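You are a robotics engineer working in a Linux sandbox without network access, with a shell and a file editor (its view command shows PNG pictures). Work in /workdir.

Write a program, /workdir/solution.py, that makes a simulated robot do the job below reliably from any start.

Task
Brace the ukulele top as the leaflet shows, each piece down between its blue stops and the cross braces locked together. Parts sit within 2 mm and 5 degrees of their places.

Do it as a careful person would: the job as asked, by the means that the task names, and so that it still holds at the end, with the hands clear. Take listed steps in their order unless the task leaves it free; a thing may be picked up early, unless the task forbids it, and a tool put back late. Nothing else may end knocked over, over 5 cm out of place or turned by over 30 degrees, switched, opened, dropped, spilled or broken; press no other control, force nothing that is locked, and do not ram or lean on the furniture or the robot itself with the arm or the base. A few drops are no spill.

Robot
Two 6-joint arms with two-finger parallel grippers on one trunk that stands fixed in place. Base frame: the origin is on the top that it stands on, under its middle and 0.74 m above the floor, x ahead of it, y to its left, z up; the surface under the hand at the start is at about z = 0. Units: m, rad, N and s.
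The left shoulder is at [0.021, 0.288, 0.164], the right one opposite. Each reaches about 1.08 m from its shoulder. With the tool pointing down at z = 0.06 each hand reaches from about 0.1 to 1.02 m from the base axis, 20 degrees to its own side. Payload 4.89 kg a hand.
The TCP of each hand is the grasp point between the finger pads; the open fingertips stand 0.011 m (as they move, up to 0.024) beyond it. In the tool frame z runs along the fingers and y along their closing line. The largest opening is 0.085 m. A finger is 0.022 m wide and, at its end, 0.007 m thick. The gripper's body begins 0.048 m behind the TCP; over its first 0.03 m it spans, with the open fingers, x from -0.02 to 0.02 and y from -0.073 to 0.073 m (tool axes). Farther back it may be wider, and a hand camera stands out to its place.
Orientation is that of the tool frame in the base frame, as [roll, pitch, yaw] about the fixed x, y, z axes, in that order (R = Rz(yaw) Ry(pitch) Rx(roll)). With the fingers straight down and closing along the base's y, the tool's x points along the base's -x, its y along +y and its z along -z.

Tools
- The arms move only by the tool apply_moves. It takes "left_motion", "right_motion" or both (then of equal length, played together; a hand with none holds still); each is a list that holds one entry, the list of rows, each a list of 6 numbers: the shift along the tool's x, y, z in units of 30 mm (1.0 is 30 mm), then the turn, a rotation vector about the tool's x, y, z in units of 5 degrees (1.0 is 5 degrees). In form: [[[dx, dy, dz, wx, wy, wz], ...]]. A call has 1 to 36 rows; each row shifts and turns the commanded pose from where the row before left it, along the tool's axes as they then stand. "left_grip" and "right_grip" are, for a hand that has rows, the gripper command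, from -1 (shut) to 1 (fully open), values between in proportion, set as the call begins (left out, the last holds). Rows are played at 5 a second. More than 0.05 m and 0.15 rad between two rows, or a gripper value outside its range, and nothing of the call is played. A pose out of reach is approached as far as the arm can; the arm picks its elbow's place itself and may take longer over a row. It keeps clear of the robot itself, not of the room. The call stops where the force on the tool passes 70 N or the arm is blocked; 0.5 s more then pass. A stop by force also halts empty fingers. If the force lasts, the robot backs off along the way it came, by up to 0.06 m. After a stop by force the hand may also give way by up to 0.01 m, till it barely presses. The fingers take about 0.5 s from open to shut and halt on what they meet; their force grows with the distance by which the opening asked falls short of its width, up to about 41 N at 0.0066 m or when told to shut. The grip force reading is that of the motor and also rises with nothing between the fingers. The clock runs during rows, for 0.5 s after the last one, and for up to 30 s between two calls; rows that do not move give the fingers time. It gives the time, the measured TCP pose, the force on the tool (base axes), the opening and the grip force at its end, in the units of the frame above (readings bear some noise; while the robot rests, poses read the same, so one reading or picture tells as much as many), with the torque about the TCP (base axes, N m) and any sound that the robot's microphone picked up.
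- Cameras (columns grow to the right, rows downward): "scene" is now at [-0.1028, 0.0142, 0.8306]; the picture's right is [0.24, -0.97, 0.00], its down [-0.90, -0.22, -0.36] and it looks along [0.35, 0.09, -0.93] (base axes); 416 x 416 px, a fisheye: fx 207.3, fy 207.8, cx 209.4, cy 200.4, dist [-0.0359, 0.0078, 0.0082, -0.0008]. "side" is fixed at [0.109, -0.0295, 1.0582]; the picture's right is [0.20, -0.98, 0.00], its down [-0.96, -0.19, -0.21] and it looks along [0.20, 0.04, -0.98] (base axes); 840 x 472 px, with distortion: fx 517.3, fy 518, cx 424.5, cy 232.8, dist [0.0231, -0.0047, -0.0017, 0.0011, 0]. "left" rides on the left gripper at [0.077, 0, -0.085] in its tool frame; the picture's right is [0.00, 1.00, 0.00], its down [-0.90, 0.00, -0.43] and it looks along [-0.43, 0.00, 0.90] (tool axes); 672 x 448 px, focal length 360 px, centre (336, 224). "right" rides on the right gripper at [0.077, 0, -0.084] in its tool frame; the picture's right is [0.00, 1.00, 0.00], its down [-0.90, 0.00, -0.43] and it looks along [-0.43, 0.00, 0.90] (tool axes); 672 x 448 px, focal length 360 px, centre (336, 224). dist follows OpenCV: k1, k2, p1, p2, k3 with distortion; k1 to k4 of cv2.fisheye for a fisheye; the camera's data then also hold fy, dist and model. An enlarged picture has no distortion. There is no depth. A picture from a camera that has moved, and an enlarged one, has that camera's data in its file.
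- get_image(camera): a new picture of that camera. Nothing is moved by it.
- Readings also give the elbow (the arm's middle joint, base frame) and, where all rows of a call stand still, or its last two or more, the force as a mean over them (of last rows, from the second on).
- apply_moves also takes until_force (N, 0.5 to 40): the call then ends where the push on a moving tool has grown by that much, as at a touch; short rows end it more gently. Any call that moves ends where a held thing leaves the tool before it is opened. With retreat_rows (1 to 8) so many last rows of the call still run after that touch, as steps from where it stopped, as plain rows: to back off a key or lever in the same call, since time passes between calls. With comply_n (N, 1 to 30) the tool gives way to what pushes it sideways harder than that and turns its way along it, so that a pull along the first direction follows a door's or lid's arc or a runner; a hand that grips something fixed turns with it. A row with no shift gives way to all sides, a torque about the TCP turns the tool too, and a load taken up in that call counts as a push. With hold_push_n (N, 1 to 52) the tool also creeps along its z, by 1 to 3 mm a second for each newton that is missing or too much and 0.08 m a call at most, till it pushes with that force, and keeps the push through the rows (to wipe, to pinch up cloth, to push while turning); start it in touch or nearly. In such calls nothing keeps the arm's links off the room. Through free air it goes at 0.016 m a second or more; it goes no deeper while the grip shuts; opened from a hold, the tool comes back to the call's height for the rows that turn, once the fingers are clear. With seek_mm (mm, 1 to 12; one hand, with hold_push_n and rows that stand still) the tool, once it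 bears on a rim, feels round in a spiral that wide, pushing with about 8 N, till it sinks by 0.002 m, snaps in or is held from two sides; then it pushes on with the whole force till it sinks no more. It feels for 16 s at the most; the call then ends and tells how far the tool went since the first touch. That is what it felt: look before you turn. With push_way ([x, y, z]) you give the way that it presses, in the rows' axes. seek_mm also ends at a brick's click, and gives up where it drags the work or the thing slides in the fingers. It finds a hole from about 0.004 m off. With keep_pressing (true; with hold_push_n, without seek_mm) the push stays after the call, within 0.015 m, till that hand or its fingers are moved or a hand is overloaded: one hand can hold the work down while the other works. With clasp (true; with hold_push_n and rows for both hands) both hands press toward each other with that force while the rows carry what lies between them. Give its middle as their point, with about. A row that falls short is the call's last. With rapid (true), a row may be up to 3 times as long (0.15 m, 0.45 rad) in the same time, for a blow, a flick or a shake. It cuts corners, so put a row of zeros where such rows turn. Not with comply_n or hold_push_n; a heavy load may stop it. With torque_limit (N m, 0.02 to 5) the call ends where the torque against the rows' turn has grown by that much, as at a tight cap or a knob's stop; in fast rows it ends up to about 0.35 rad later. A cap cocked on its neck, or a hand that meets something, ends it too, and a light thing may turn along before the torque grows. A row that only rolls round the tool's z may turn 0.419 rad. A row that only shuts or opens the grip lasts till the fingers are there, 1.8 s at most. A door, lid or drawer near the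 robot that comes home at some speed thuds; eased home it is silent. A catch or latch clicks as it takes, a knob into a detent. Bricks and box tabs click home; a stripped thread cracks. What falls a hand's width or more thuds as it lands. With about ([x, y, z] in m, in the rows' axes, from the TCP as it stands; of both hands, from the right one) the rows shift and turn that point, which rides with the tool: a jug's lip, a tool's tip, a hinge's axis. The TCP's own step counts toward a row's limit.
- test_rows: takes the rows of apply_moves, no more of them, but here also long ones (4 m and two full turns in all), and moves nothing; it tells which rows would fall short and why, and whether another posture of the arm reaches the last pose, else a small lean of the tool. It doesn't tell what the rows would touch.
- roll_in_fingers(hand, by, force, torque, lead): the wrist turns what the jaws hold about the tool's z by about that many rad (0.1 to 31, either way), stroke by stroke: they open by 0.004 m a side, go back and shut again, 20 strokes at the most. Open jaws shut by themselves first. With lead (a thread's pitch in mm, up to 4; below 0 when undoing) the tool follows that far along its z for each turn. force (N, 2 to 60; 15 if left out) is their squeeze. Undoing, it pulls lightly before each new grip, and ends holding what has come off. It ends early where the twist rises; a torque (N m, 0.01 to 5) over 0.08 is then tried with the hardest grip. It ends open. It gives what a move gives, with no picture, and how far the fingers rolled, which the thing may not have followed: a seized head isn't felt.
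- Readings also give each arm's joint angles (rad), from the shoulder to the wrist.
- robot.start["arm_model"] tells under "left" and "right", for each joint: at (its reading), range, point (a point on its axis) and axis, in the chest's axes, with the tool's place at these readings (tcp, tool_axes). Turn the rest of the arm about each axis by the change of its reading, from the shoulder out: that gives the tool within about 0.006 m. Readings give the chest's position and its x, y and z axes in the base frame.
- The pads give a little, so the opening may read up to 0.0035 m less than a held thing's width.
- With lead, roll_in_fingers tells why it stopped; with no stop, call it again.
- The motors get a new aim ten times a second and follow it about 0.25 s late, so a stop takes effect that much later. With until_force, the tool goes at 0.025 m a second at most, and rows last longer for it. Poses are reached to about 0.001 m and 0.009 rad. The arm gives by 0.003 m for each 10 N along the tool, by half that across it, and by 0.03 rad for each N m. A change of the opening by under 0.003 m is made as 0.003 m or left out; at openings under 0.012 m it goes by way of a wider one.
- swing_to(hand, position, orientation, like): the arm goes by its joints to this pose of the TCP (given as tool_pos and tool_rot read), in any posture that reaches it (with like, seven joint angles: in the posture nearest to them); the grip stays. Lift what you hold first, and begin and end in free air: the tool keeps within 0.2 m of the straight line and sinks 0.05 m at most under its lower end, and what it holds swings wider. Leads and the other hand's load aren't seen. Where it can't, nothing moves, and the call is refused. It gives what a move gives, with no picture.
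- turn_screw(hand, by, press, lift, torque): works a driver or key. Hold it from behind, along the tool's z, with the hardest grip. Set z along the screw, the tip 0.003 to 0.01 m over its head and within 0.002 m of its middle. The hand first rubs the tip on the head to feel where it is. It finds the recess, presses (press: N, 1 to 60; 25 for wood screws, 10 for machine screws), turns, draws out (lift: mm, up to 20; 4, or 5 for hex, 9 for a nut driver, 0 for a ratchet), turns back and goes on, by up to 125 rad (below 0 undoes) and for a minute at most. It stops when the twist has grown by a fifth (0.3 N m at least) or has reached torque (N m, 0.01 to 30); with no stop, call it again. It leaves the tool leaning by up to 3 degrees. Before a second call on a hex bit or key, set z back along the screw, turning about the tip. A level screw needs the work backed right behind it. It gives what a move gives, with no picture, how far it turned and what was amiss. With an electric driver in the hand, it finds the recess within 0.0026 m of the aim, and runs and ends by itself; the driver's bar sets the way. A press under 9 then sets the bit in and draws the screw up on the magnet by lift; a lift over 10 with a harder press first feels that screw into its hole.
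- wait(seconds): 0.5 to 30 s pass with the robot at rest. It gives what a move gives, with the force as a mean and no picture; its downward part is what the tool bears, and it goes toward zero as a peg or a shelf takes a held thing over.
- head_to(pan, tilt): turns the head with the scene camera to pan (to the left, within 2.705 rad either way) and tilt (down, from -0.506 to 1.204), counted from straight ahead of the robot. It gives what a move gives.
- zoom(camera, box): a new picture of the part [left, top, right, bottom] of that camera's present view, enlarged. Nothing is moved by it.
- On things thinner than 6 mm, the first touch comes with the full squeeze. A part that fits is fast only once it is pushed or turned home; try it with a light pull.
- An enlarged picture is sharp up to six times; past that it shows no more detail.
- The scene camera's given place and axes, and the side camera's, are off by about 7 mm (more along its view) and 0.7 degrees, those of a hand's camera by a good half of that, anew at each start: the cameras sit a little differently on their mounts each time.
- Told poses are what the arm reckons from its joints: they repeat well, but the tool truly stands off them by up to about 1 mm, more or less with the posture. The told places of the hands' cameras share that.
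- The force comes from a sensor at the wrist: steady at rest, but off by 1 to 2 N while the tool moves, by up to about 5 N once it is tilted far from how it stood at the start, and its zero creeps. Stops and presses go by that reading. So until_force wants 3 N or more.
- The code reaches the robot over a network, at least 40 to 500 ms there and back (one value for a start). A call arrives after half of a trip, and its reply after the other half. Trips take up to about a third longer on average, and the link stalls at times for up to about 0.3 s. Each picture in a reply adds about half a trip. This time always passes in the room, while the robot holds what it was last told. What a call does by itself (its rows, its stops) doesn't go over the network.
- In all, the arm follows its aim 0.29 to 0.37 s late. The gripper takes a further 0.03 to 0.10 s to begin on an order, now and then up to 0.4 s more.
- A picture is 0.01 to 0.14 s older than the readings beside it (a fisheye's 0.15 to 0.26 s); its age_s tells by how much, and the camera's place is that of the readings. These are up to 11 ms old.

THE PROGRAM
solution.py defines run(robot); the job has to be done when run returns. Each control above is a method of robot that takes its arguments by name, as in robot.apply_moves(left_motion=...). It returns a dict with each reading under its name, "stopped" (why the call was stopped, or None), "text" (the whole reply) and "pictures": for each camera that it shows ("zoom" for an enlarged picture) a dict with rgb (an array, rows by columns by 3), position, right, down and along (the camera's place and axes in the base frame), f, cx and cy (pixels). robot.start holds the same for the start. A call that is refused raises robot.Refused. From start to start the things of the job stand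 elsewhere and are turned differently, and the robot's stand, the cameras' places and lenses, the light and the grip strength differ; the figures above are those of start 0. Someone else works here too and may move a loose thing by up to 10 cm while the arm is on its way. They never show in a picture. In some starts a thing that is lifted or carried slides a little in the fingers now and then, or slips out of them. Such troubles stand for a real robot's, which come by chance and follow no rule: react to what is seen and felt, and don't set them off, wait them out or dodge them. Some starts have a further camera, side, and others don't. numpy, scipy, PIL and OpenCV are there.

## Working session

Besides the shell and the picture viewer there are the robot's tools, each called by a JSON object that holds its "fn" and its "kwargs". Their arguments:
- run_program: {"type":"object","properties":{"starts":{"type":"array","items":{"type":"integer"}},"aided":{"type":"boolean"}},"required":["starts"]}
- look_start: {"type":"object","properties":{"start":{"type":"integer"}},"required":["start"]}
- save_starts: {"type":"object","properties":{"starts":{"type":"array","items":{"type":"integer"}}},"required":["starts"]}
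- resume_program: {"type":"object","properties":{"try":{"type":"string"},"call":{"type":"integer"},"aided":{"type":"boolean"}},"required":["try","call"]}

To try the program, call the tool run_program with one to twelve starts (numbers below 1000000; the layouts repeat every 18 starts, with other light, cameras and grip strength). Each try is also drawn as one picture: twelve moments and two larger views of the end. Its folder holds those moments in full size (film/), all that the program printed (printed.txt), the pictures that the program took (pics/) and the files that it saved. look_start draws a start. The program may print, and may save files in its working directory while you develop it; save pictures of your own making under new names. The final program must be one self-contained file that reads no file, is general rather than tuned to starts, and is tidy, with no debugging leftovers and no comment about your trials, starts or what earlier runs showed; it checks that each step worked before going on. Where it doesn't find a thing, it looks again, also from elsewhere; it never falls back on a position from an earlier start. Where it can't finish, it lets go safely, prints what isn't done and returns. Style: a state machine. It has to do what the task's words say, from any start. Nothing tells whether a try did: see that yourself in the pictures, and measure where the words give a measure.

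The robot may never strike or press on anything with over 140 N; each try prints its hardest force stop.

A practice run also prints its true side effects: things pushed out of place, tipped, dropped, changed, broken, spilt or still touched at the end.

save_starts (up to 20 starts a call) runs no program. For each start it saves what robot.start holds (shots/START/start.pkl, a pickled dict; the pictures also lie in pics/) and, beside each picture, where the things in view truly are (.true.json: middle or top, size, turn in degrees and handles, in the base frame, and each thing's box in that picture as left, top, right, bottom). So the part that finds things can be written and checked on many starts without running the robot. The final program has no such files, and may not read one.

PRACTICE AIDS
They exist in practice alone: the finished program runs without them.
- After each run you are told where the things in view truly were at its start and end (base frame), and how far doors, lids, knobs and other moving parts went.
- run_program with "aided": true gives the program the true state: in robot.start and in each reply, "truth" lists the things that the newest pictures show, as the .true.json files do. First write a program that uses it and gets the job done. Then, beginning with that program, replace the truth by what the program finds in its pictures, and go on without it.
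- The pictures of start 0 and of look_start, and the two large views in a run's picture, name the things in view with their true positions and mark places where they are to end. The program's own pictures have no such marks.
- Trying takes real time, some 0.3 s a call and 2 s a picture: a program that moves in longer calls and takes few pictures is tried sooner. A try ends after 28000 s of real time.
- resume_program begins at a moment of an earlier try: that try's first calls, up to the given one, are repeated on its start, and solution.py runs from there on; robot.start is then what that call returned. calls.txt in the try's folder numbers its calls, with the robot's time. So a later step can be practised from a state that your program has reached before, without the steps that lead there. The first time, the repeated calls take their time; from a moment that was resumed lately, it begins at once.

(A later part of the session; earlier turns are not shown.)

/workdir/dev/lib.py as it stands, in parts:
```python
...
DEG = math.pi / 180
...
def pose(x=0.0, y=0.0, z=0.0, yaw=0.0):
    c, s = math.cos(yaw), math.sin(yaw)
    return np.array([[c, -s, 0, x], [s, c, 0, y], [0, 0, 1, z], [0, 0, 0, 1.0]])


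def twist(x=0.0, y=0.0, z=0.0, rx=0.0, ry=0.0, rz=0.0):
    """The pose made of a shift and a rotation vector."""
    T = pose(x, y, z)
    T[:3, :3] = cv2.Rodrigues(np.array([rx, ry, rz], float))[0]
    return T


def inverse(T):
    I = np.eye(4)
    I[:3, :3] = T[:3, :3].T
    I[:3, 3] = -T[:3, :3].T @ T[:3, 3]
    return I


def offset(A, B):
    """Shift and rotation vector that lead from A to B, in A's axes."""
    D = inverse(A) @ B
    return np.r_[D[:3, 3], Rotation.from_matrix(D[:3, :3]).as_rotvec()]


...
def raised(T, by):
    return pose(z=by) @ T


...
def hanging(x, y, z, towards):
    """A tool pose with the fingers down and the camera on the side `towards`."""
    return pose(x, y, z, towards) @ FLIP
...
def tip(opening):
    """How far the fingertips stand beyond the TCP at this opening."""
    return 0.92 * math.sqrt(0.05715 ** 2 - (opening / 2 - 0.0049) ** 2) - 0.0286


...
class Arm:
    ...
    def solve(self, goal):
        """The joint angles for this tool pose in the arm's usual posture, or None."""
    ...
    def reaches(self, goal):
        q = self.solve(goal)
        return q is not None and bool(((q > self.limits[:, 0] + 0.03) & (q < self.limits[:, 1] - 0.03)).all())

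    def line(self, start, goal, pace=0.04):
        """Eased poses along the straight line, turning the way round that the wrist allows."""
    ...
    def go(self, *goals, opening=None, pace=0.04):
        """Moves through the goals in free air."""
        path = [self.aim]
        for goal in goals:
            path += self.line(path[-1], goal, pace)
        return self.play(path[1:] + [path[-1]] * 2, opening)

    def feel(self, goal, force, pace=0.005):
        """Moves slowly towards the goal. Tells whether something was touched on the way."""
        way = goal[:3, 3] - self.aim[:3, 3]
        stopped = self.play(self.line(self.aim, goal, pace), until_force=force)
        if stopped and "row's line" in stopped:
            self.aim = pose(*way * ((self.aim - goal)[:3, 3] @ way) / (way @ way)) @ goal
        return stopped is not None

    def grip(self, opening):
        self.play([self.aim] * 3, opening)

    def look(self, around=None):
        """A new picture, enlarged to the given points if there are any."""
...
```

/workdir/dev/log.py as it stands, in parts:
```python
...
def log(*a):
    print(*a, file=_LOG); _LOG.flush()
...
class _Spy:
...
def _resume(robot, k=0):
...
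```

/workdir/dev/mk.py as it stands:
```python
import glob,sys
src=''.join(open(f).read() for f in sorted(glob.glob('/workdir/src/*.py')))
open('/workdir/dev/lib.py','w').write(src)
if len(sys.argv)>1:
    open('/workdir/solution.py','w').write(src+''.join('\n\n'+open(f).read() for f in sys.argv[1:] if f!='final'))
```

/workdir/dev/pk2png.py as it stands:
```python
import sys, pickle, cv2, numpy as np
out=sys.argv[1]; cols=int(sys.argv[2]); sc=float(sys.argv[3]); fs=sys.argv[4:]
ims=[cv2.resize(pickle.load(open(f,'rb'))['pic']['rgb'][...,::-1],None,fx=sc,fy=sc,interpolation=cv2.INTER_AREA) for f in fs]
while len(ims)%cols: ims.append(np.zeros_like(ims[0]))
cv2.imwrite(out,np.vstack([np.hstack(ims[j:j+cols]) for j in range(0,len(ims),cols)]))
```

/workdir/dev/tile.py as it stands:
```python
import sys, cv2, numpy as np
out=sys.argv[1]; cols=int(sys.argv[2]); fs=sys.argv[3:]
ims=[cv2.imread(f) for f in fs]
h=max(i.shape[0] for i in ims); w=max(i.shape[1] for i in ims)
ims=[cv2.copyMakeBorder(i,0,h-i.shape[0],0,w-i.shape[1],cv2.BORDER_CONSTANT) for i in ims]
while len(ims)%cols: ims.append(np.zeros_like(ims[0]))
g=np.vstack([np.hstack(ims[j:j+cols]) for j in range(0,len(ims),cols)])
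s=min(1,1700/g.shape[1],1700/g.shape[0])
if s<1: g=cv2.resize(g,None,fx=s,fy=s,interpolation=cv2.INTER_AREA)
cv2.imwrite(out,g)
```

```bash
cd /workdir && cat > dev/x5.py <<'E'
def run(robot):
    robot = _Spy(robot); L, R = _resume(robot)
    def test(a, *goals):
        path = [a.tool]
        for g in goals: path += a.line(path[-1], g, 0.02)
        rows = [(offset(p, q) / ([0.03] * 3 + [5 * DEG] * 3)).tolist() for p, q in zip(path, path[1:])]
        return robot.r.test_rows(**{a.name + '_motion': [rows]})['text'][:200]
    G = hanging(0.018, 0, 0.008 + 0.0242, 0)
    H = pose(0.33, -0.2, 0.11, math.pi) @ twist(rx=-math.pi / 4)
    A = H @ G
    log('reach', R.reaches(A), R.solve(A))
    R.go(raised(R.aim, 0.08), A, pace=0.03)
    H = R.tool @ inverse(G)
    lie = pose(0, 0, 0.008) @ twist(rx=math.pi / 2)
    def B(dx, hd=math.pi): return H @ lie @ hanging(dx, 0, -0.002 + tip(0.016), hd)
    log('reachL', [(L.reaches(B(-0.03, h)), L.solve(B(-0.03, h))) for h in (0, math.pi)])
    pre = B(-0.03) @ pose(z=-0.08)
    L.go(hanging(0.36, 0.0, 0.36, 0), opening=0.03)
    L.go(pre); L.look()
    for dx in (-0.045, -0.03, -0.02, -0.01, 0.0, 0.018): log(dx, test(L, B(dx) @ pose(z=-0.08), B(dx)))
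    L.feel(B(-0.03), 6); L.grip(0); L.look(); R.look()
    R.grip(0.024); R.go(R.aim @ pose(z=-0.08)); L.look()
E
python3 dev/mk.py dev/log.py dev/x5.py
```

```text
(no output)
```

{"fn": "resume_program", "kwargs": {"try": "008_start0", "call": 83, "aided": true}}

```text
start 0: the program ran to its end; ended at 232 s after 17 calls; force stops 0; side effects: uk upper is still touched; picture: runs/013_start0/film.png
truly, at the start (base frame, m): lower cross brace middle [0.279, -0.179, 0.008], turned -3.0 degrees; upper cross brace middle [0.25, -0.283, 0.008], turned -17.0 degrees; straight brace middle [0.514, -0.248, 0.008], turned -68.0 degrees; bridge plate middle [0.327, 0.303, 0.012], turned -84.0 degrees; ukulele neck block middle [0.226, 0.274, 0.026], turned 115.0 degrees; ukulele end block middle [0.417, 0.282, 0.029], turned -70.0 degrees; leaflet middle [0.582, 0.081, 0.133], turned -88.0 degrees; bridge plate rest middle [0.327, 0.303, 0.005], turned -84.0 degrees; wing nut middle [0.368, -0.39, 0.009], turned -54.0 degrees; wing nut middle [0.318, -0.39, 0.009], turned -66.0 degrees
truly, at the end (base frame, m): lower cross brace middle [0.334, 0.0, 0.029], turned -45.0 degrees; upper cross brace middle [0.329, -0.206, 0.115], turned 180.0 degrees; straight brace middle [0.514, -0.248, 0.008], turned -68.0 degrees; bridge plate middle [0.318, -0.058, 0.023], turned 0.0 degrees; ukulele neck block middle [0.226, 0.274, 0.026], turned 115.0 degrees; ukulele end block middle [0.417, 0.282, 0.029], turned -70.0 degrees; wing nut middle [0.318, -0.39, 0.009], turned -66.0 degrees; wing nut middle [0.268, -0.39, 0.009], turned -78.0 degrees; wing nut middle [0.368, -0.39, 0.009], turned -54.0 degrees; wing nut middle [0.218, -0.39, 0.009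], turned -90.0 degrees; leaflet middle [0.582, 0.081, 0.133], turned -88.0 degrees; truss rod middle [0.415, -0.62, 0.017], turned -90.0 degrees; drilled fretboard middle [0.478, -0.62, 0.015], turned -90.0 degrees; fretboard rest middle [0.453, -0.62, 0.006], turned -90.0 degrees
```

```bash
cd /workdir && d=$(ls -d runs/* | tail -1); cut -c1-300 $d/log.txt; python3 dev/pk2png.py view/b.png 3 0.6 $d/v00[234].pkl;  python3 dev/tile.py view/a.png 1 view/b.png $(ls $d/film/* | tail -2 | head -1)
```

```text
reach True [-0.45 -0.56  2.61  1.64  0.88 -0.6 ]
  #1 t212 r [310.5 -222.9 133.2 179.7] e[1.5 0.2 -0.4 -0.2 -0.3 0.1] F[0.1 2.7 -2.4] w8.0 g41 
reachL [(True, array([0.72, 0.44, 2.01, 3.02, 1.01, 0.88])), (True, array([ 0.72,  0.44,  2.01,  3.02,  1.01, -2.26]))]
  #2 t219 l [359.4 0.1 359.7 0.0] e[-0.6 -0.1 0.3 0.1 -0.1 0.0] F[0.1 0.5 -0.1] w29.9 g0 
  #3 t222 l [357.9 -133.9 188.4 -0.1] e[-0.8 -0.3 -0.0 0.2 0.1 -0.1] F[-0.9 0.9 -1.1] w29.9 g0 
  #4 pic v001 left | lower ([0.334, 0.0, 0.029], -45.0, 0) | upper ([0.329, -0.206, 0.116], 179.0, 45) | strai ([0.514, -0.248, 0.008], -68.0, 0) | bridg ([0.318, -0.058, 0.023], 0.0, 0) | neck  ([0.226, 0.274, 0.026], 115.0, 0) | end b ([0.417, 0.282, 0.029], -70.0, 0)
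-0.045 every row is in reach
-0.03 every row is in reach
-0.02 every row is in reach
-0.01 every row is in reach
0.0 every row is in reach
0.018 every row is in reach
  #5 t227 l [358.1 -190.5 131.0 -0.1] e[-0.6 -0.6 0.6 0.2 0.1 -0.1] F[-1.0 1.4 -1.1] w29.9 g0 
  #6 t228 l [358.1 -190.5 131.2 -0.1] e[-0.6 -0.4 0.4 0.2 0.1 -0.1] F[-1.1 0.8 -0.7] w16.1 g41 
  #7 pic v002 left | upper ([0.329, -0.206, 0.115], 180.0, 45)
  #8 pic v003 right
  #9 t230 r [310.4 -222.8 132.9 179.7] e[1.6 0.1 -0.1 -0.1 -0.3 0.1] F[0.0 2.8 -2.0] w23.9 g0 
  #10 t232 r [309.9 -279.1 189.6 179.7] e[2.1 0.4 -0.0 -0.1 -0.3 0.1] F[0.5 2.8 -2.2] w23.9 g0 
  #11 pic v004 left
```

View /workdir/view/a.png

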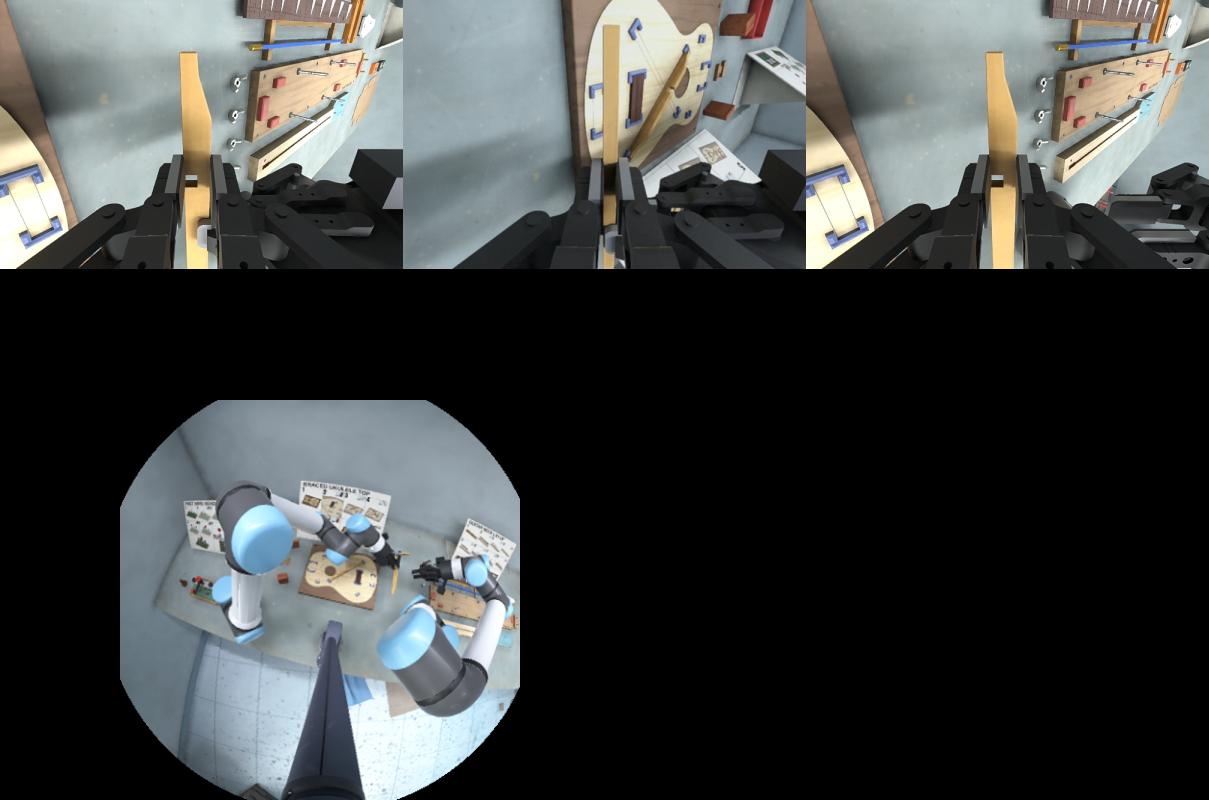

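```bash
cd /workdir && ls . src dev runs && cat src/00_head.py src/10_geometry.py src/15_solid.py src/20_work.py src/25_gripper.py
```

```text
.:
dev
pics
runs
shots
solution.py
src
start0
view

dev:
arm0.py
base.py
colstat.py
fit1.py
lay.py
lib.py
log.py
mk.py
pk2png.py
proto.py
t1.py
t2.py
t3.py
t4.py
t5.py
t6.py
tile.py
util.py
x1.py
x2.py
x3.py
x4.py
x5.py

runs:
002_start0
003_start0
005_start0
006_start0
007_start0
007_start1
007_start10
007_start11
007_start2
007_start3
007_start4
007_start5
007_start6
007_start7
007_start8
007_start9
008_start0
009_start0
010_start0
011_start0
012_start0
013_start0

src:
00_head.py
10_geometry.py
15_solid.py
20_work.py
25_gripper.py
30_vision.py
35_find.py
40_arm.py
import functools
import itertools
import math

import cv2
import numpy as np
from numpy.linalg import norm
from scipy.spatial import ConvexHull
from scipy.spatial.transform import Rotation

MM = 0.001
DEG = math.pi / 180




# ---------------------------------------------------------------- poses

def pose(x=0.0, y=0.0, z=0.0, yaw=0.0):
    c, s = math.cos(yaw), math.sin(yaw)
    return np.array([[c, -s, 0, x], [s, c, 0, y], [0, 0, 1, z], [0, 0, 0, 1.0]])


def twist(x=0.0, y=0.0, z=0.0, rx=0.0, ry=0.0, rz=0.0):
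    """The pose made of a shift and a rotation vector."""
    T = pose(x, y, z)
    T[:3, :3] = cv2.Rodrigues(np.array([rx, ry, rz], float))[0]
    return T


def inverse(T):
    I = np.eye(4)
    I[:3, :3] = T[:3, :3].T
    I[:3, 3] = -T[:3, :3].T @ T[:3, 3]
    return I


def offset(A, B):
    """Shift and rotation vector that lead from A to B, in A's axes."""
    D = inverse(A) @ B
    return np.r_[D[:3, 3], Rotation.from_matrix(D[:3, :3]).as_rotvec()]


def apply(T, points):
    return points @ T[:3, :3].T + T[:3, 3]


def heading(T):
    return math.atan2(T[1, 0], T[0, 0])


def wrap(angle):
    return (angle + math.pi) % (2 * math.pi) - math.pi


def raised(T, by):
    return pose(z=by) @ T


def apart(A, B):
    return float(norm(A[:3, 3] - B[:3, 3]))


FLIP = np.diag([1.0, -1.0, -1.0, 1.0])


def hanging(x, y, z, towards):
    """A tool pose with the fingers down and the camera on the side `towards`."""
    return pose(x, y, z, towards) @ FLIP
# ---------------------------------------------------------------- solids

class Solid:
    """A convex body."""

    def __init__(self, corners, planes=None):
        self.corners = corners
        if planes is None:
            planes = np.unique(ConvexHull(corners).equations.round(7), axis=0)
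        self.planes = planes

    def heights(self, points):
        return points @ self.planes[:, :3].T + self.planes[:, 3]

    def gap(self, points):
        """How far each point lies outside (never more than the true distance)."""
        return self.heights(points).max(-1)

    def hides(self, eye, points, margin):
        """Which of the points the body, grown by the margin, hides from the eye."""
        a, b = self.heights(eye) - margin, self.heights(points) - margin
        t = a / np.where(a == b, 1e-12, a - b)
        enter = np.where(a >= b, t, 0).max(-1)
        leave = np.where(a < b, t, 1).min(-1)
        return np.maximum(enter, 0) < np.minimum(leave, 1)


def loft(*layers):
    """The solid through level rectangles (z, x0, x1, y0, y1), in millimetres."""
    return Solid(MM * np.array([(x, y, z) for z, x0, x1, y0, y1 in layers
                                for x in (x0, x1) for y in (y0, y1)]))


def box(x0, x1, y0, y1, z0, z1):
    return loft((z0, x0, x1, y0, y1), (z1, x0, x1, y0, y1))


def placed(T, solids):
    back = inverse(T)
    return [Solid(apply(T, s.corners), s.planes @ back) for s in solids]


def clearance(these, those):
    """A lower bound on the distance between two sets of solids; negative where they overlap."""
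    return min((max(a.heights(b.corners).min(0).max(), b.heights(a.corners).min(0).max())
                for a in these for b in those), default=1.0)


# ---------------------------------------------------------------- the kit

TOP_HEIGHT = 0.0208     # the ukulele top's upper face above the table
STOP_HEIGHT = 0.006
NOTCH_AT, NOTCH_WIDTH = -23, 9.3
SCALLOP, BRACE_END = 32, 7.5

BOARD = box(-173, 167, -132, 132, -21, 0)
LEAFLET_WIDTH, LEAFLET_LEAN = 420, math.atan2(134, 265)
LEAFLET = loft((0, -7, 190, -212, 212), (267, 126, 134, -212, 212))
PLATE_REST = [box(16, 24, -20, 20, -9, 0), box(-24, -16, -20, 20, -9, 0)]


class Part:
    """One piece of the kit. Its frame has x along it and the origin in the middle of its foot."""

    def __init__(self, name, wood, size, place, foot=0.0, notch=None):
        self.name, self.wood, self.notch, self.foot = name, wood, notch, foot
        self.size = np.array(size) * MM
        self.place = pose(place[0] * MM, place[1] * MM, 0, place[2] * DEG)
        self.solids = self.shape(*size)
        self.stops = placed(self.place, self.stop(*size[:2]))
        self.stops += placed(self.place @ pose(yaw=math.pi), self.stop(*size[:2]))

    def shape(self, length, width, height):
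        l, w = length / 2, width / 2
        if self.wood != "spruce":
            return [box(-l, l, -w, w, 0, height)]
        a, b = (NOTCH_AT - NOTCH_WIDTH / 2, NOTCH_AT + NOTCH_WIDTH / 2) if self.notch else (0, 0)
        flat = l - SCALLOP
        solids = [loft((0, -l, a, -w, w), (BRACE_END, -l, a, -w, w), (height, -flat, a, -w, w)),
                  loft((0, b, l, -w, w), (BRACE_END, b, l, -w, w), (height, b, flat, -w, w))]
        if self.notch:
            z = 0 if self.notch == "up" else height / 2
            solids.append(box(a, b, -w, w, z, z + height / 2))
        return solids

    @staticmethod
    def stop(length, width):
        l, w = length / 2 + 0.5, width / 2 + 0.5
        bars = [(l, l + 5, -w - 5, w + 5), (l - 8.5, l, w, w + 5), (l - 8.5, l, -w - 5, -w)]
        return [loft((0, x0, x1, y0, y1), (4.1, x0, x1, y0, y1), (5.9, x0 + 1.8, x1 - 1.8, y0 + 1.8, y1 - 1.8))
                for x0, x1, y0, y1 in bars]


def kit():
    """The pieces in the leaflet's order. Places count from the crossing, x towards the tail."""
    half = -NOTCH_AT * math.sqrt(0.5)
    return [Part("bridge plate", "rosewood", (64, 24, 5), (74, 0, 90), foot=0.009),
            Part("lower cross brace", "spruce", (194, 8, 16), (half, half, 45), notch="up"),
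            Part("upper cross brace", "spruce", (194, 8, 16), (half, -half, -45), notch="down"),
            Part("straight brace", "spruce", (140, 8, 15), (-102, 0, 90)),
            Part("end block", "mahogany", (52, 14, 58), (142, 0, 90)),
            Part("neck block", "mahogany", (44, 28, 52), (-144, 0, 90))]


# ---------------------------------------------------------------- the gripper

WIDE_OPEN = 0.085
HAND = [box(-38, 38, -45, 45, -160, -48), box(38, 103, -35, 35, -120, -66),
        box(-63, -30, -30, 30, -115, -72), box(-55, 55, -55, 55, -300, -150)]


def tip(opening):
    """How far the fingertips stand beyond the TCP at this opening."""
    return 0.92 * math.sqrt(0.05715 ** 2 - (opening / 2 - 0.0049) ** 2) - 0.0286


@functools.lru_cache(None)
def fingers(opening):
    """Both fingers with their links, in the tool frame."""
    end, y = tip(opening) / MM, opening / MM / 2
    one = [box(-11, 11, y, y + 7, end - 6, end),
           box(-11, 11, y, y + 13.5, end - 38, end - 6),
           loft((end - 36, -15, 15, y + 2, y + 20), (end - 43, -20, 20, y + 2, y + 33), (-70, -20, 20, 5, 73))]
    return one + placed(pose(yaw=math.pi), one)
```

```bash
cd /workdir && cat src/30_vision.py src/35_find.py
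```

```text
# ---------------------------------------------------------------- seeing

# For each material the hue (degrees) and the strength of its tint against the grey table,
# as the four corners of a window that rises, holds and falls.
TINTS = {"stop": ((-160, -130, -70, -40), (0.02, 0.2, 0.7, 1.0)),
         "spruce": ((36, 49, 80, 100), (0.05, 0.48, 0.8, 1.0)),
         "mahogany": ((14, 22, 34, 42), (0.15, 0.48, 0.8, 1.0)),
         "rosewood": ((-12, 2, 21, 30), (0.04, 0.24, 0.44, 0.54))}


class Lens:
    """What is learnt about one hand camera: the error of its mount and the table's tint in it."""

    def __init__(self):
        self.mount, self.tint = np.eye(4), None


class View:
    """One picture of a hand camera."""

    def __init__(self, picture, lens, hiders):
        self.lens, self.hiders = lens, hiders
        self.rgb = cv2.GaussianBlur(picture["rgb"].astype(np.float32), (0, 0), 0.7)
        self.f, self.centre = picture["f"], np.array([picture["cx"], picture["cy"]])
        self.size = np.array(self.rgb.shape[1::-1])
        self.told = pose(*picture["position"])
        axes = np.stack([picture["right"], picture["down"], picture["along"]], 1)
        self.told[:3, :3] = Rotation.from_matrix(axes).as_matrix()
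        log = np.log(self.rgb + 6)
        tint = log[..., :2] - log[..., 1:]
        if lens.tint is None:
            lens.tint = table_tint(tint)
        red, yellow = np.moveaxis(tint - lens.tint, -1, 0)
        hue, strength = np.arctan2(yellow, red) / DEG, np.hypot(yellow, red)
        self.maps = {name: np.float32(np.interp(hue, hues, (0, 1, 1, 0)) * np.interp(strength, strengths, (0, 1, 1, 0)))
                     for name, (hues, strengths) in TINTS.items()}

    @property
    def eye(self):
        return self.told @ self.lens.mount

    def project(self, points):
        d = apply(inverse(self.eye), points)
        return self.centre + self.f * d[..., :2] / np.maximum(d[..., 2:], 0.01)

    def shows(self, points, hiders=(), border=2):
        """Which of the points are in the picture and not hidden."""
        uv, eye = self.project(points), self.eye[:3, 3]
        seen = ((uv > border) & (uv < self.size - 1 - border)).all(-1)
        for solid in self.hiders:
            seen &= ~solid.hides(eye, points, 0.0025)
        for solid in hiders:
            seen &= ~solid.hides(eye, points, 0.001)
        return seen

    def sample(self, image, uv):
        uv = uv.astype(np.float32)
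        flat = uv.reshape(len(uv), -1, 2)
        out = cv2.remap(image, flat, None, cv2.INTER_LINEAR, borderMode=cv2.BORDER_REPLICATE)
        return out.reshape(uv.shape[:-1] + image.shape[2:])

    def plan(self, image, frame, shape, fill=0.0):
        """The image as it lies on the frame's x-y plane, a pixel to the millimetre."""
        K = np.array([[self.f, 0, self.centre[0]], [0, self.f, self.centre[1]], [0, 0, 1]])
        H = K @ (inverse(self.eye) @ frame)[:3, [0, 1, 3]] * [MM, MM, 1]
        return cv2.warpPerspective(image, H, shape, flags=cv2.INTER_LINEAR | cv2.WARP_INVERSE_MAP, borderValue=fill)

    def covered(self, solids):
        """The pixels that these solids cover."""
        mask = np.zeros(self.rgb.shape[:2], np.uint8)
        for solid in solids:
            uv = np.clip(self.project(solid.corners), -4000, 4000)
            cv2.fillConvexPoly(mask, cv2.convexHull(np.int32(np.round(uv * 16))), 1, shift=4)
        return mask

    def outline(self, solids, hiders=(), border=2):
        """Points along the visible silhouette of the solids, with its outward normals."""
        points, normals = [np.zeros((0, 3))], [np.zeros((0, 2))]
        spacing = 2.5 * math.sqrt(self.f / 360)
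        for solid in solids:
            uv = self.project(solid.corners)
            if (uv.max(0) < 0).any() or (uv.min(0) > self.size).any():
                continue
            ring = cv2.convexHull(uv.astype(np.float32), returnPoints=False)[:, 0]
            for i, j in zip(ring, np.roll(ring, -1)):
                along = uv[j] - uv[i]
                length = norm(along)
                if length < 4:
                    continue
                t = np.linspace(2 / length, 1 - 2 / length, min(40, int(length / spacing) + 1))[:, None]
                points.append(solid.corners[i] + t * (solid.corners[j] - solid.corners[i]))
                normals.append(np.tile([along[1], -along[0]], (len(t), 1)) / length)
        points, normals = np.vstack(points), np.vstack(normals)
        keep = self.shows(points, hiders, border)
        points, normals = points[keep], normals[keep]
        beyond = np.clip(np.round(self.project(points) + 2 * normals), 0, self.size - 1).astype(int)
        keep = self.covered(solids)[beyond[:, 1], beyond[:, 0]] == 0
        return points[keep], normals[keep]

    def edges(self, material, points, normals, reach):
        """How many pixels along each normal the material really ends, and how plainly."""
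        steps = np.arange(-reach - 2.5, reach + 2.6, 0.5)
        uv = self.project(points)[:, None] + steps[:, None] * normals[:, None]
        rgb, share = self.sample(self.rgb, uv), self.sample(self.maps[material], uv)
        slope = norm(rgb[:, 6:-4] - rgb[:, 4:-6], axis=2)
        drop = np.clip(share[:, :-10] - share[:, 10:], 0, None)
        at = steps[5:-5]
        rows = np.arange(len(points))
        best = (np.sqrt(slope) * drop * (1 - 0.3 * (at / reach) ** 2)).argmax(1)
        near = slope * (abs(at - at[best, None]) <= 1.5)
        near = np.clip(near - 0.6 * near.max(1, keepdims=True), 1e-9, None)
        return near @ at / near.sum(1), drop[rows, best]


def table_tint(tint):
    """The commonest of the greyish tints in a picture that is mostly table."""
    tint = tint[::3, ::3].reshape(-1, 2)
    middle = np.median(tint, 0)
    for radius in (0.15, 0.1, 0.07):
        middle = np.median(tint[norm(tint - middle, axis=1) < radius], 0)
    return middle


def fit(views, material, solids, guess, doubt, reach, hiders=(), calibrate=False):
    """Moves a model until its silhouette lies on the material's edges in the views.

    `doubt` tells how far the guess may be off along and about its own axes, in millimetres
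    and degrees, and `reach` how many metres away an edge is first looked for. With
    `calibrate` the camera's mount is fitted too. Gives the pose and the share of the
    silhouette that was found on its worst side.
    """
    lens, T = views[0].lens, guess
    units = np.array([MM] * 3 + [DEG] * 3)
    stiffness = np.r_[1 / (np.array(doubt) * units + 1e-8), 1 / (np.array([3, 3, 7, 0.4, 0.4, 0.4]) * units)] ** 2
    n = 12 if calibrate else 6
    for shrink in (1, 0.6, 0.3, 0.15, 0.15):
        rows, misses, weights, spans = [], [], [], []
        for view in views:
            eye = view.eye
            scale = view.f / apart(eye, T)
            span = max(2.5, reach * shrink * scale)
            points, normals = view.outline(placed(T, solids), hiders, border=3)
            if not len(points):
                continue
            miss, plain = view.edges(material, points, normals, span)
            d = apply(inverse(eye), points)
            pull = np.c_[normals, -(normals * d[:, :2]).sum(1) / d[:, 2]] * view.f / d[:, 2:]
            own = pull @ eye[:3, :3].T @ T[:3, :3]
            rows.append(np.hstack([own, np.cross(apply(inverse(T), points), own), -pull, -np.cross(d, pull)]))
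            misses.append(miss)
            weights.append(np.clip(5 * plain - 0.5, 0, 1))
            spans.append(np.full(len(miss), max(0.6, 0.25 * MM * scale, 0.3 * span - 0.2)))
        if not rows:
            return guess, 0.0
        J, miss, weight, span = np.vstack(rows)[:, :n], *map(np.concatenate, (misses, weights, spans))
        strayed = np.r_[offset(guess, T), offset(np.eye(4), lens.mount)][:n]
        step = np.zeros(n)
        for softness in (4, 2, 1, 1, 1):
            w = weight / (1 + ((miss - J @ step) / (span * softness)) ** 2) / (2 * span) ** 2
            step = np.linalg.solve(J.T * w @ J + np.diag(stiffness[:n]), J.T @ (w * miss) - stiffness[:n] * strayed)
        T = T @ twist(*step[:6])
        if calibrate:
            lens.mount = lens.mount @ twist(*step[6:])
    found = (weight > 0.3) & (abs(miss - J @ step) < np.maximum(2, 1.5 * MM * norm(J[:, :3], axis=1)))
    facing = np.round(np.arctan2(J[:, 1], J[:, 0]) / (math.pi / 2)) % 4
    return T, min(found[facing == side].mean() for side in np.unique(facing))


BENCH = pose(0.0, -0.6)
BENCH_SHAPE = (850, 1300)


def find_board(view, parts):
    """The board's frame from the pattern of its blue stops, or None."""
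    frame = raised(BENCH, TOP_HEIGHT + STOP_HEIGHT / 2)
    blue = np.uint8(view.plan(view.maps["stop"], frame, BENCH_SHAPE) > 0.3)
    _, _, stats, centres = cv2.connectedComponentsWithStats(cv2.dilate(blue, np.ones((3, 3))))
    area = stats[:, cv2.CC_STAT_AREA]
    seen = (centres[(area > 60) & (area < 1200)] * MM + frame[:2, 3]) @ [1, 1j]
    model = np.array([apply(p.place, np.array([s * p.size[0] / 2, 0, 0]))[:2] @ [1, 1j] for p in parts for s in (1, -1)])
    best, found = 7, None
    for (a, b), (p, q) in itertools.product(itertools.combinations(seen, 2), itertools.permutations(model, 2)):
        if abs(a - b) < 0.12 or abs(abs(a - b) - abs(p - q)) > 0.006:
            continue
        turn = np.exp(1j * np.angle((a - b) / (p - q)))
        origin = (a + b - turn * (p + q)) / 2
        misses = abs((origin + turn * model)[:, None] - seen).min(1)
        score = np.clip(1 - (misses / 0.008) ** 2, 0, None).sum()
        if score > best:
            best, found = score, pose(origin.real, origin.imag, TOP_HEIGHT, np.angle(turn))
    return found


def find_footprints(view, material, size, level):
    """Frames at which a box of this size, standing at this level, fills a patch of the material."""
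    length, width = np.round(size[:2] / MM).astype(int)
    share = np.where(view.covered(view.hiders), np.float32(0.4), view.maps[material])
    foot = np.minimum(*(view.plan(share, raised(BENCH, z), BENCH_SHAPE, 0.4) for z in (level, level + size[2])))
    ground = cv2.morphologyEx(foot, cv2.MORPH_OPEN, np.ones((width + 20, width + 20)))
    foot = (foot - ground) / (1.05 - ground)
    patches = cv2.dilate(np.uint8(foot > 0.45), np.ones((13, 13)))
    _, labels, stats, _ = cv2.connectedComponentsWithStats(patches)
    found = []
    for label, (left, top, w, h, area) in enumerate(stats):
        if label == 0 or area < 0.7 * (length + 12) * (width + 12) or math.hypot(w, h) < length:
            continue
        side = min(500, int(math.hypot(w, h)) + 16)
        middle = BENCH @ pose((left + w / 2) * MM, (top + h / 2) * MM, level)
        for yaw in np.linspace(0, math.pi, max(36, length // 2), endpoint=False):
            frame = middle @ pose(yaw=yaw) @ pose(-side / 2 * MM, -side / 2 * MM)
            warp = (inverse(BENCH) @ frame)[:2, [0, 1, 3]] * [1, 1, 1 / MM]
            patch = cv2.warpAffine(foot, warp, (side, side), flags=cv2.INTER_LINEAR | cv2.WARP_INVERSE_MAP)
            score = box_score(patch, length, width)
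            peaks = (score > 0.3) & (score == cv2.dilate(score, np.ones((15, 15))))
            found += [(score[row, column], frame @ pose(column * MM, row * MM)) for row, column in np.argwhere(peaks)]
    ends = np.array([[-1, 0, 0], [1, 0, 0]]) * (size[0] / 2 + 0.006)
    frames = []
    for _, T in sorted(found, key=lambda f: -f[0]):
        if view.shows(apply(T, ends)).all() and all(apart(T, other) > 0.012 for other in frames):
            frames.append(T)
    return frames[:6]


def box_score(patch, length, width):
    """For each pixel, how well a rectangle centred there is filled inside and clear outside."""
    def both(image, shift, axis):
        return np.roll(image, shift, axis), np.roll(image, -shift, axis)

    end = min(16, length // 3)
    inside = np.minimum(cv2.blur(patch, (length - 2, width - 2)),
                        np.minimum(*both(cv2.blur(patch, (end, width - 2)), (length - end) // 2 - 3, 1)))
    sides = np.maximum(*both(cv2.blur(patch, (length, 3)), width // 2 + 4, 0))
    ends = np.maximum(*both(cv2.blur(patch, (5, width)), length // 2 + 6, 1))
    return inside - 0.8 * np.maximum(sides, ends)


def find_leaflet(view, board):
    """The frame at the middle of the standing leaflet's front edge, or None."""
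    white = np.log(view.rgb.min(-1) + 6)
    white[view.covered(view.hiders + placed(board, [BOARD])) > 0] = np.nan

    def rise(image, axis):
        step = np.roll(image, -4, axis) - np.roll(image, 4, axis)
        return np.nan_to_num(np.clip(step / 0.15, -1, 1))

    best = (0.35, None)
    for yaw in np.arange(-30, 31) * DEG:
        frame = pose(*board[:2, 3], 0, yaw) @ pose(0.1, -0.5)
        score = cv2.blur(rise(view.plan(white, frame, (450, 1000), np.nan), 1), (5, LEAFLET_WIDTH))
        row, column = np.unravel_index(score.argmax(), score.shape)
        if score[row, column] > best[0]:
            best = (score[row, column], frame @ pose(column * MM, row * MM))
    if best[1] is None:
        return None
    face = best[1] @ twist(y=-0.4, ry=LEAFLET_LEAN - math.pi / 2)
    sides = rise(view.plan(white, face, (280, 800), np.nan), 0).mean(1)
    score = np.minimum(sides[:-LEAFLET_WIDTH], -sides[LEAFLET_WIDTH:])
    return best[1] @ pose(y=(score.argmax() + LEAFLET_WIDTH / 2) * MM - 0.4) if score.max() > 0.25 else None


def notch_seen(view, part, T):
    """How plainly the view shows a gap where this part, lying at T, has its notch."""
    gap = box(NOTCH_AT - 3, NOTCH_AT + 3, -4, 4, 0, 16)
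    window = view.covered(placed(T, [gap])) & ~view.covered(placed(T, part.solids) + view.hiders)
    window = cv2.erode(window, np.ones((3, 3))) > 0
    return 1 - float(np.quantile(view.maps[part.wood][window], 0.4)) if window.sum() > 20 else 0.0
```

```bash
cd /workdir && cat src/40_arm.py dev/log.py dev/mk.py dev/util.py
```

```text
# ---------------------------------------------------------------- moving

class Arm:
    """One arm with its gripper and camera. `aim` is the commanded pose, `tool` the measured one."""

    def __init__(self, robot, name, side):
        self.robot, self.name, self.side = robot, name, side
        self.readings, self.lens = robot.start, Lens()
        model = robot.start["arm_model"][name]
        self.real = [i for i, axis in enumerate(model["axis"]) if norm(axis) > 0.5]
        self.zero = np.array(model["at"])[self.real]
        self.limits = np.array(model["range"])[self.real]
        self.pivots = np.array(model["point"])[self.real] + robot.start["chest position"]
        self.axes = np.array(model["axis"])[self.real]
        self.axes /= norm(self.axes, axis=1)[:, None]
        self.home = self.aim = self.tool

    def read(self, key):
        return np.array(self.readings[f"{self.name}_{key}"])

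    @property
    def tool(self):
        T = pose(*self.read("tool_pos"))
        T[:3, :3] = Rotation.from_euler("xyz", self.read("tool_rot")).as_matrix()
        return T

    @property
    def joints(self):
        return self.read("joint angles")[self.real]

    @property
    def opening(self):
        return float(np.clip(self.read("grip_width"), 0, WIDE_OPEN).round(4))

    def forward(self, q):
        T, pivots, axes = np.eye(4), [], []
        for pivot, axis, angle in zip(self.pivots, self.axes, q - self.zero):
            pivots.append(apply(T, pivot))
            axes.append(T[:3, :3] @ axis)
            step = twist(0, 0, 0, *(axis * angle))
            step[:3, 3] = pivot - step[:3, :3] @ pivot
            T = T @ step
        return T @ self.home, np.array(pivots), np.array(axes)

    def solve(self, goal):
        """The joint angles for this tool pose in the arm's usual posture, or None."""
        q = self.zero.copy()
        q[5] += wrap(heading(goal) - heading(self.home)) * self.forward(q)[2][5, 2]
        for _ in range(40):
            T, pivots, axes = self.forward(q)
            miss = offset(T, goal)
            if norm(miss) < 3e-4:
                q[5] = wrap(q[5])
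                return q
            J = np.hstack([np.cross(axes, T[:3, 3] - pivots) @ T[:3, :3], axes @ T[:3, :3]]).T
            step = np.linalg.solve(J.T @ J + 1e-5 * np.eye(6), J.T @ miss)
            q = q + step * min(1, 0.3 / abs(step).max())
        return None

    def reaches(self, goal):
        q = self.solve(goal)
        return q is not None and bool(((q > self.limits[:, 0] + 0.03) & (q < self.limits[:, 1] - 0.03)).all())

    def line(self, start, goal, pace=0.04):
        """Eased poses along the straight line, turning the way round that the wrist allows."""
        turn = wrap(heading(goal) - heading(start))
        a, b = self.solve(start), self.solve(goal)
        if a is not None and b is not None:
            by_joints = self.axes[0, 2] * (b[0] - a[0]) + self.forward(a)[2][5, 2] * (b[5] - a[5])
            turn = by_joints + wrap(turn - by_joints)
        lean = offset(pose(yaw=turn) @ start, goal)[3:]
        n = math.ceil(max(apart(start, goal) / pace, (abs(turn) + norm(lean)) / 0.13)) + 2
        steps = np.minimum(np.minimum(np.arange(n), np.arange(n)[::-1]) * 0.4 + 0.3, 1)
        path = []
        for t in np.cumsum(steps) / steps.sum():
            T = pose(yaw=turn * t) @ start @ twist(0, 0, 0, *(lean * t))
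            T[:3, 3] = start[:3, 3] + t * (goal[:3, 3] - start[:3, 3])
            path.append(T)
        return path

    def play(self, path, opening=None, **options):
        """Sends the poses as rows. Tells why the arm stopped short, if it did."""
        if opening is not None:
            options[self.name + "_grip"] = float(np.clip(2 * opening / WIDE_OPEN - 1, -1, 1))
        for first in range(0, len(path), 36):
            rows = []
            for T in path[first:first + 36]:
                rows.append((offset(self.aim, T) / ([0.03] * 3 + [5 * DEG] * 3)).tolist())
                self.aim = T
            self.readings = self.robot.apply_moves(**{self.name + "_motion": [rows]}, **options)
            if self.readings["stopped"] or "out of reach" in self.readings["text"]:
                self.aim = self.tool
                return self.readings["stopped"] or "out of reach"
        return None

    def go(self, *goals, opening=None, pace=0.04):
        """Moves through the goals in free air."""
        path = [self.aim]
        for goal in goals:
            path += self.line(path[-1], goal, pace)
        return self.play(path[1:] + [path[-1]] * 2, opening)

    def feel(self, goal, force, pace=0.005):
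        """Moves slowly towards the goal. Tells whether something was touched on the way."""
        way = goal[:3, 3] - self.aim[:3, 3]
        stopped = self.play(self.line(self.aim, goal, pace), until_force=force)
        if stopped and "row's line" in stopped:
            self.aim = pose(*way * ((self.aim - goal)[:3, 3] @ way) / (way @ way)) @ goal
        return stopped is not None

    def grip(self, opening):
        self.play([self.aim] * 3, opening)

    def look(self, around=None):
        """A new picture, enlarged to the given points if there are any."""
        hiders = placed(self.tool, fingers(self.opening))
        if around is None:
            picture = self.robot.get_image(camera=self.name)["pictures"][self.name]
        else:
            picture = self.robot.zoom(camera=self.name, box=around)["pictures"]["zoom"]
        return View(picture, self.lens, hiders)


import pickle as _pk, os as _os
np.set_printoptions(suppress=True, linewidth=200, precision=2)
_LOG = open('log.txt', 'w'); _N = [0]; _TRUTH = {}
def log(*a):
    print(*a, file=_LOG); _LOG.flush()
def mmdeg(e): return np.r_[e[:3]*1000, np.degrees(e[3:])]
def xyz(T): return np.r_[T[:3,3]*1000, np.degrees(heading(T))]
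def f1(v): return '['+' '.join(f'{x:.1f}' for x in v)+']'
class _Spy:
    def __init__(s, robot): s.r = robot; s.calls = 0; s.arms = {}
    def __getattr__(s, k):
        v = getattr(s.r, k)
        if not callable(v) or k == 'Refused': return v
        def f(**kw):
            r = v(**kw); s.calls += 1
            if k in ('get_image', 'zoom'):
                _N[0] += 1; cam = kw['camera']; pic = list(r['pictures'].values())[0]
                _pk.dump({'pic': pic, 'truth': r.get('truth'), 'hand': cam, 'read': {a: b for a, b in s.last.items() if a not in ('pictures', 'truth')}}, open(f'v{_N[0]:03d}.pkl', 'wb'))
                ch = ''
                for t in r.get('truth') or []:
                    if 'brace' in t['name'] or 'block' in t['name'] or 'plate' in t['name']:
                        key = (t['centre'], t['yaw'], t['tilt'])
                        if _TRUTH.get(t['name']) != key: ch += f" | {t['name'].replace('ukulele ','')[:5]}{'R' if 'rest' in t['name'] else ''} {key}"
                        _TRUTH[t['name']] = key
                log(f'  #{s.calls} pic v{_N[0]:03d} {cam}{ch}')
            else:
                s.last = r
                for h in ('left', 'right'):
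                    if h + '_motion' in kw or k != 'apply_moves':
                        a = s.arms.get(h)
                        T = pose(*r[h + '_tool_pos']); T[:3, :3] = Rotation.from_euler('xyz', r[h + '_tool_rot']).as_matrix()
                        snd = [l for l in r['text'].split('\n') if any(w in l for w in ('sound', 'reach', 'thud', 'click', 'left the'))]
                        log(f"  #{s.calls} t{r['time_s']:.0f} {h[0]} {f1(xyz(T))} e{f1(mmdeg(offset(a.aim, T))) if a else ''} F{f1(r[h+'_wrist_force'])} w{r[h+'_grip_width']*1000:.1f} g{r[h+'_grip_force']:.0f}", (r['stopped'] or '')[:60].replace('stopped in ',''), *[x[:150] for x in snd])
            return r
        return f

def _resume(robot, k=0):
    st = _pk.load(open(f'/workdir/shots/{k}/start.pkl', 'rb'))
    class Fake: start = st
    arms = []
    for n, s in (('left', 1), ('right', -1)):
        a = Arm(Fake, n, s); a.robot = robot; a.readings = robot.start; a.aim = a.tool; arms.append(a)
    robot.arms = {a.name: a for a in arms}; robot.last = robot.start
    return arms
import glob,sys
src=''.join(open(f).read() for f in sorted(glob.glob('/workdir/src/*.py')))
open('/workdir/dev/lib.py','w').write(src)
if len(sys.argv)>1:
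    open('/workdir/solution.py','w').write(src+''.join('\n\n'+open(f).read() for f in sys.argv[1:] if f!='final'))
import pickle, sys, os, time
sys.path.insert(0,'/workdir/dev')
from lib import *
np.set_printoptions(suppress=True,linewidth=170,precision=2)
def load(n): return pickle.load(open(n,'rb'))
def toolof(d):
    T=pose(*d['read'][d['hand']+'_tool_pos']); T[:3,:3]=Rotation.from_euler('xyz',d['read'][d['hand']+'_tool_rot']).as_matrix(); return T
def mkview(n,lens,w=None):
    d=load(n)
    if d['hand']+'_tool_pos' not in d['read']:
        p=d['pic']; C=pose(*p['position']); C[:3,:3]=np.stack([p['right'],p['down'],p['along']],1)
        Mt=pose(0.077,0,-0.0843); a=25.5*DEG; Mt[:3,:3]=np.array([[0,1,0],[-math.cos(a),0,-math.sin(a)],[-math.sin(a),0,math.cos(a)]]).T
        T=C@inverse(Mt); d['read'].update({d['hand']+'_tool_pos':T[:3,3],d['hand']+'_tool_rot':Rotation.from_matrix(T[:3,:3]).as_euler('xyz'),d['hand']+'_grip_width':w or 0.085})
    pass; v=View(d['pic'],lens,placed(toolof(d),fingers(d['read'][d['hand']+'_grip_width']))); v.d=d; v.tool=toolof(d); return v
def mmdeg(e): return np.r_[e[:3]*1000,np.degrees(e[3:])]
def xyz(T): return np.r_[T[:3,3]*1000,np.degrees(heading(T))]
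def draw(view,sets,scale=2):
    im=cv2.resize(np.uint8(view.rgb[...,::-1]),None,fx=scale,fy=scale,interpolation=cv2.INTER_CUBIC)
    for solids,col in sets:
        P,n=view.outline(solids)
        for u in view.project(P): cv2.circle(im,tuple(np.int32(np.round(((u+.5)*scale-.5)*16))),8,col,-1,cv2.LINE_AA,4)
    return im
```

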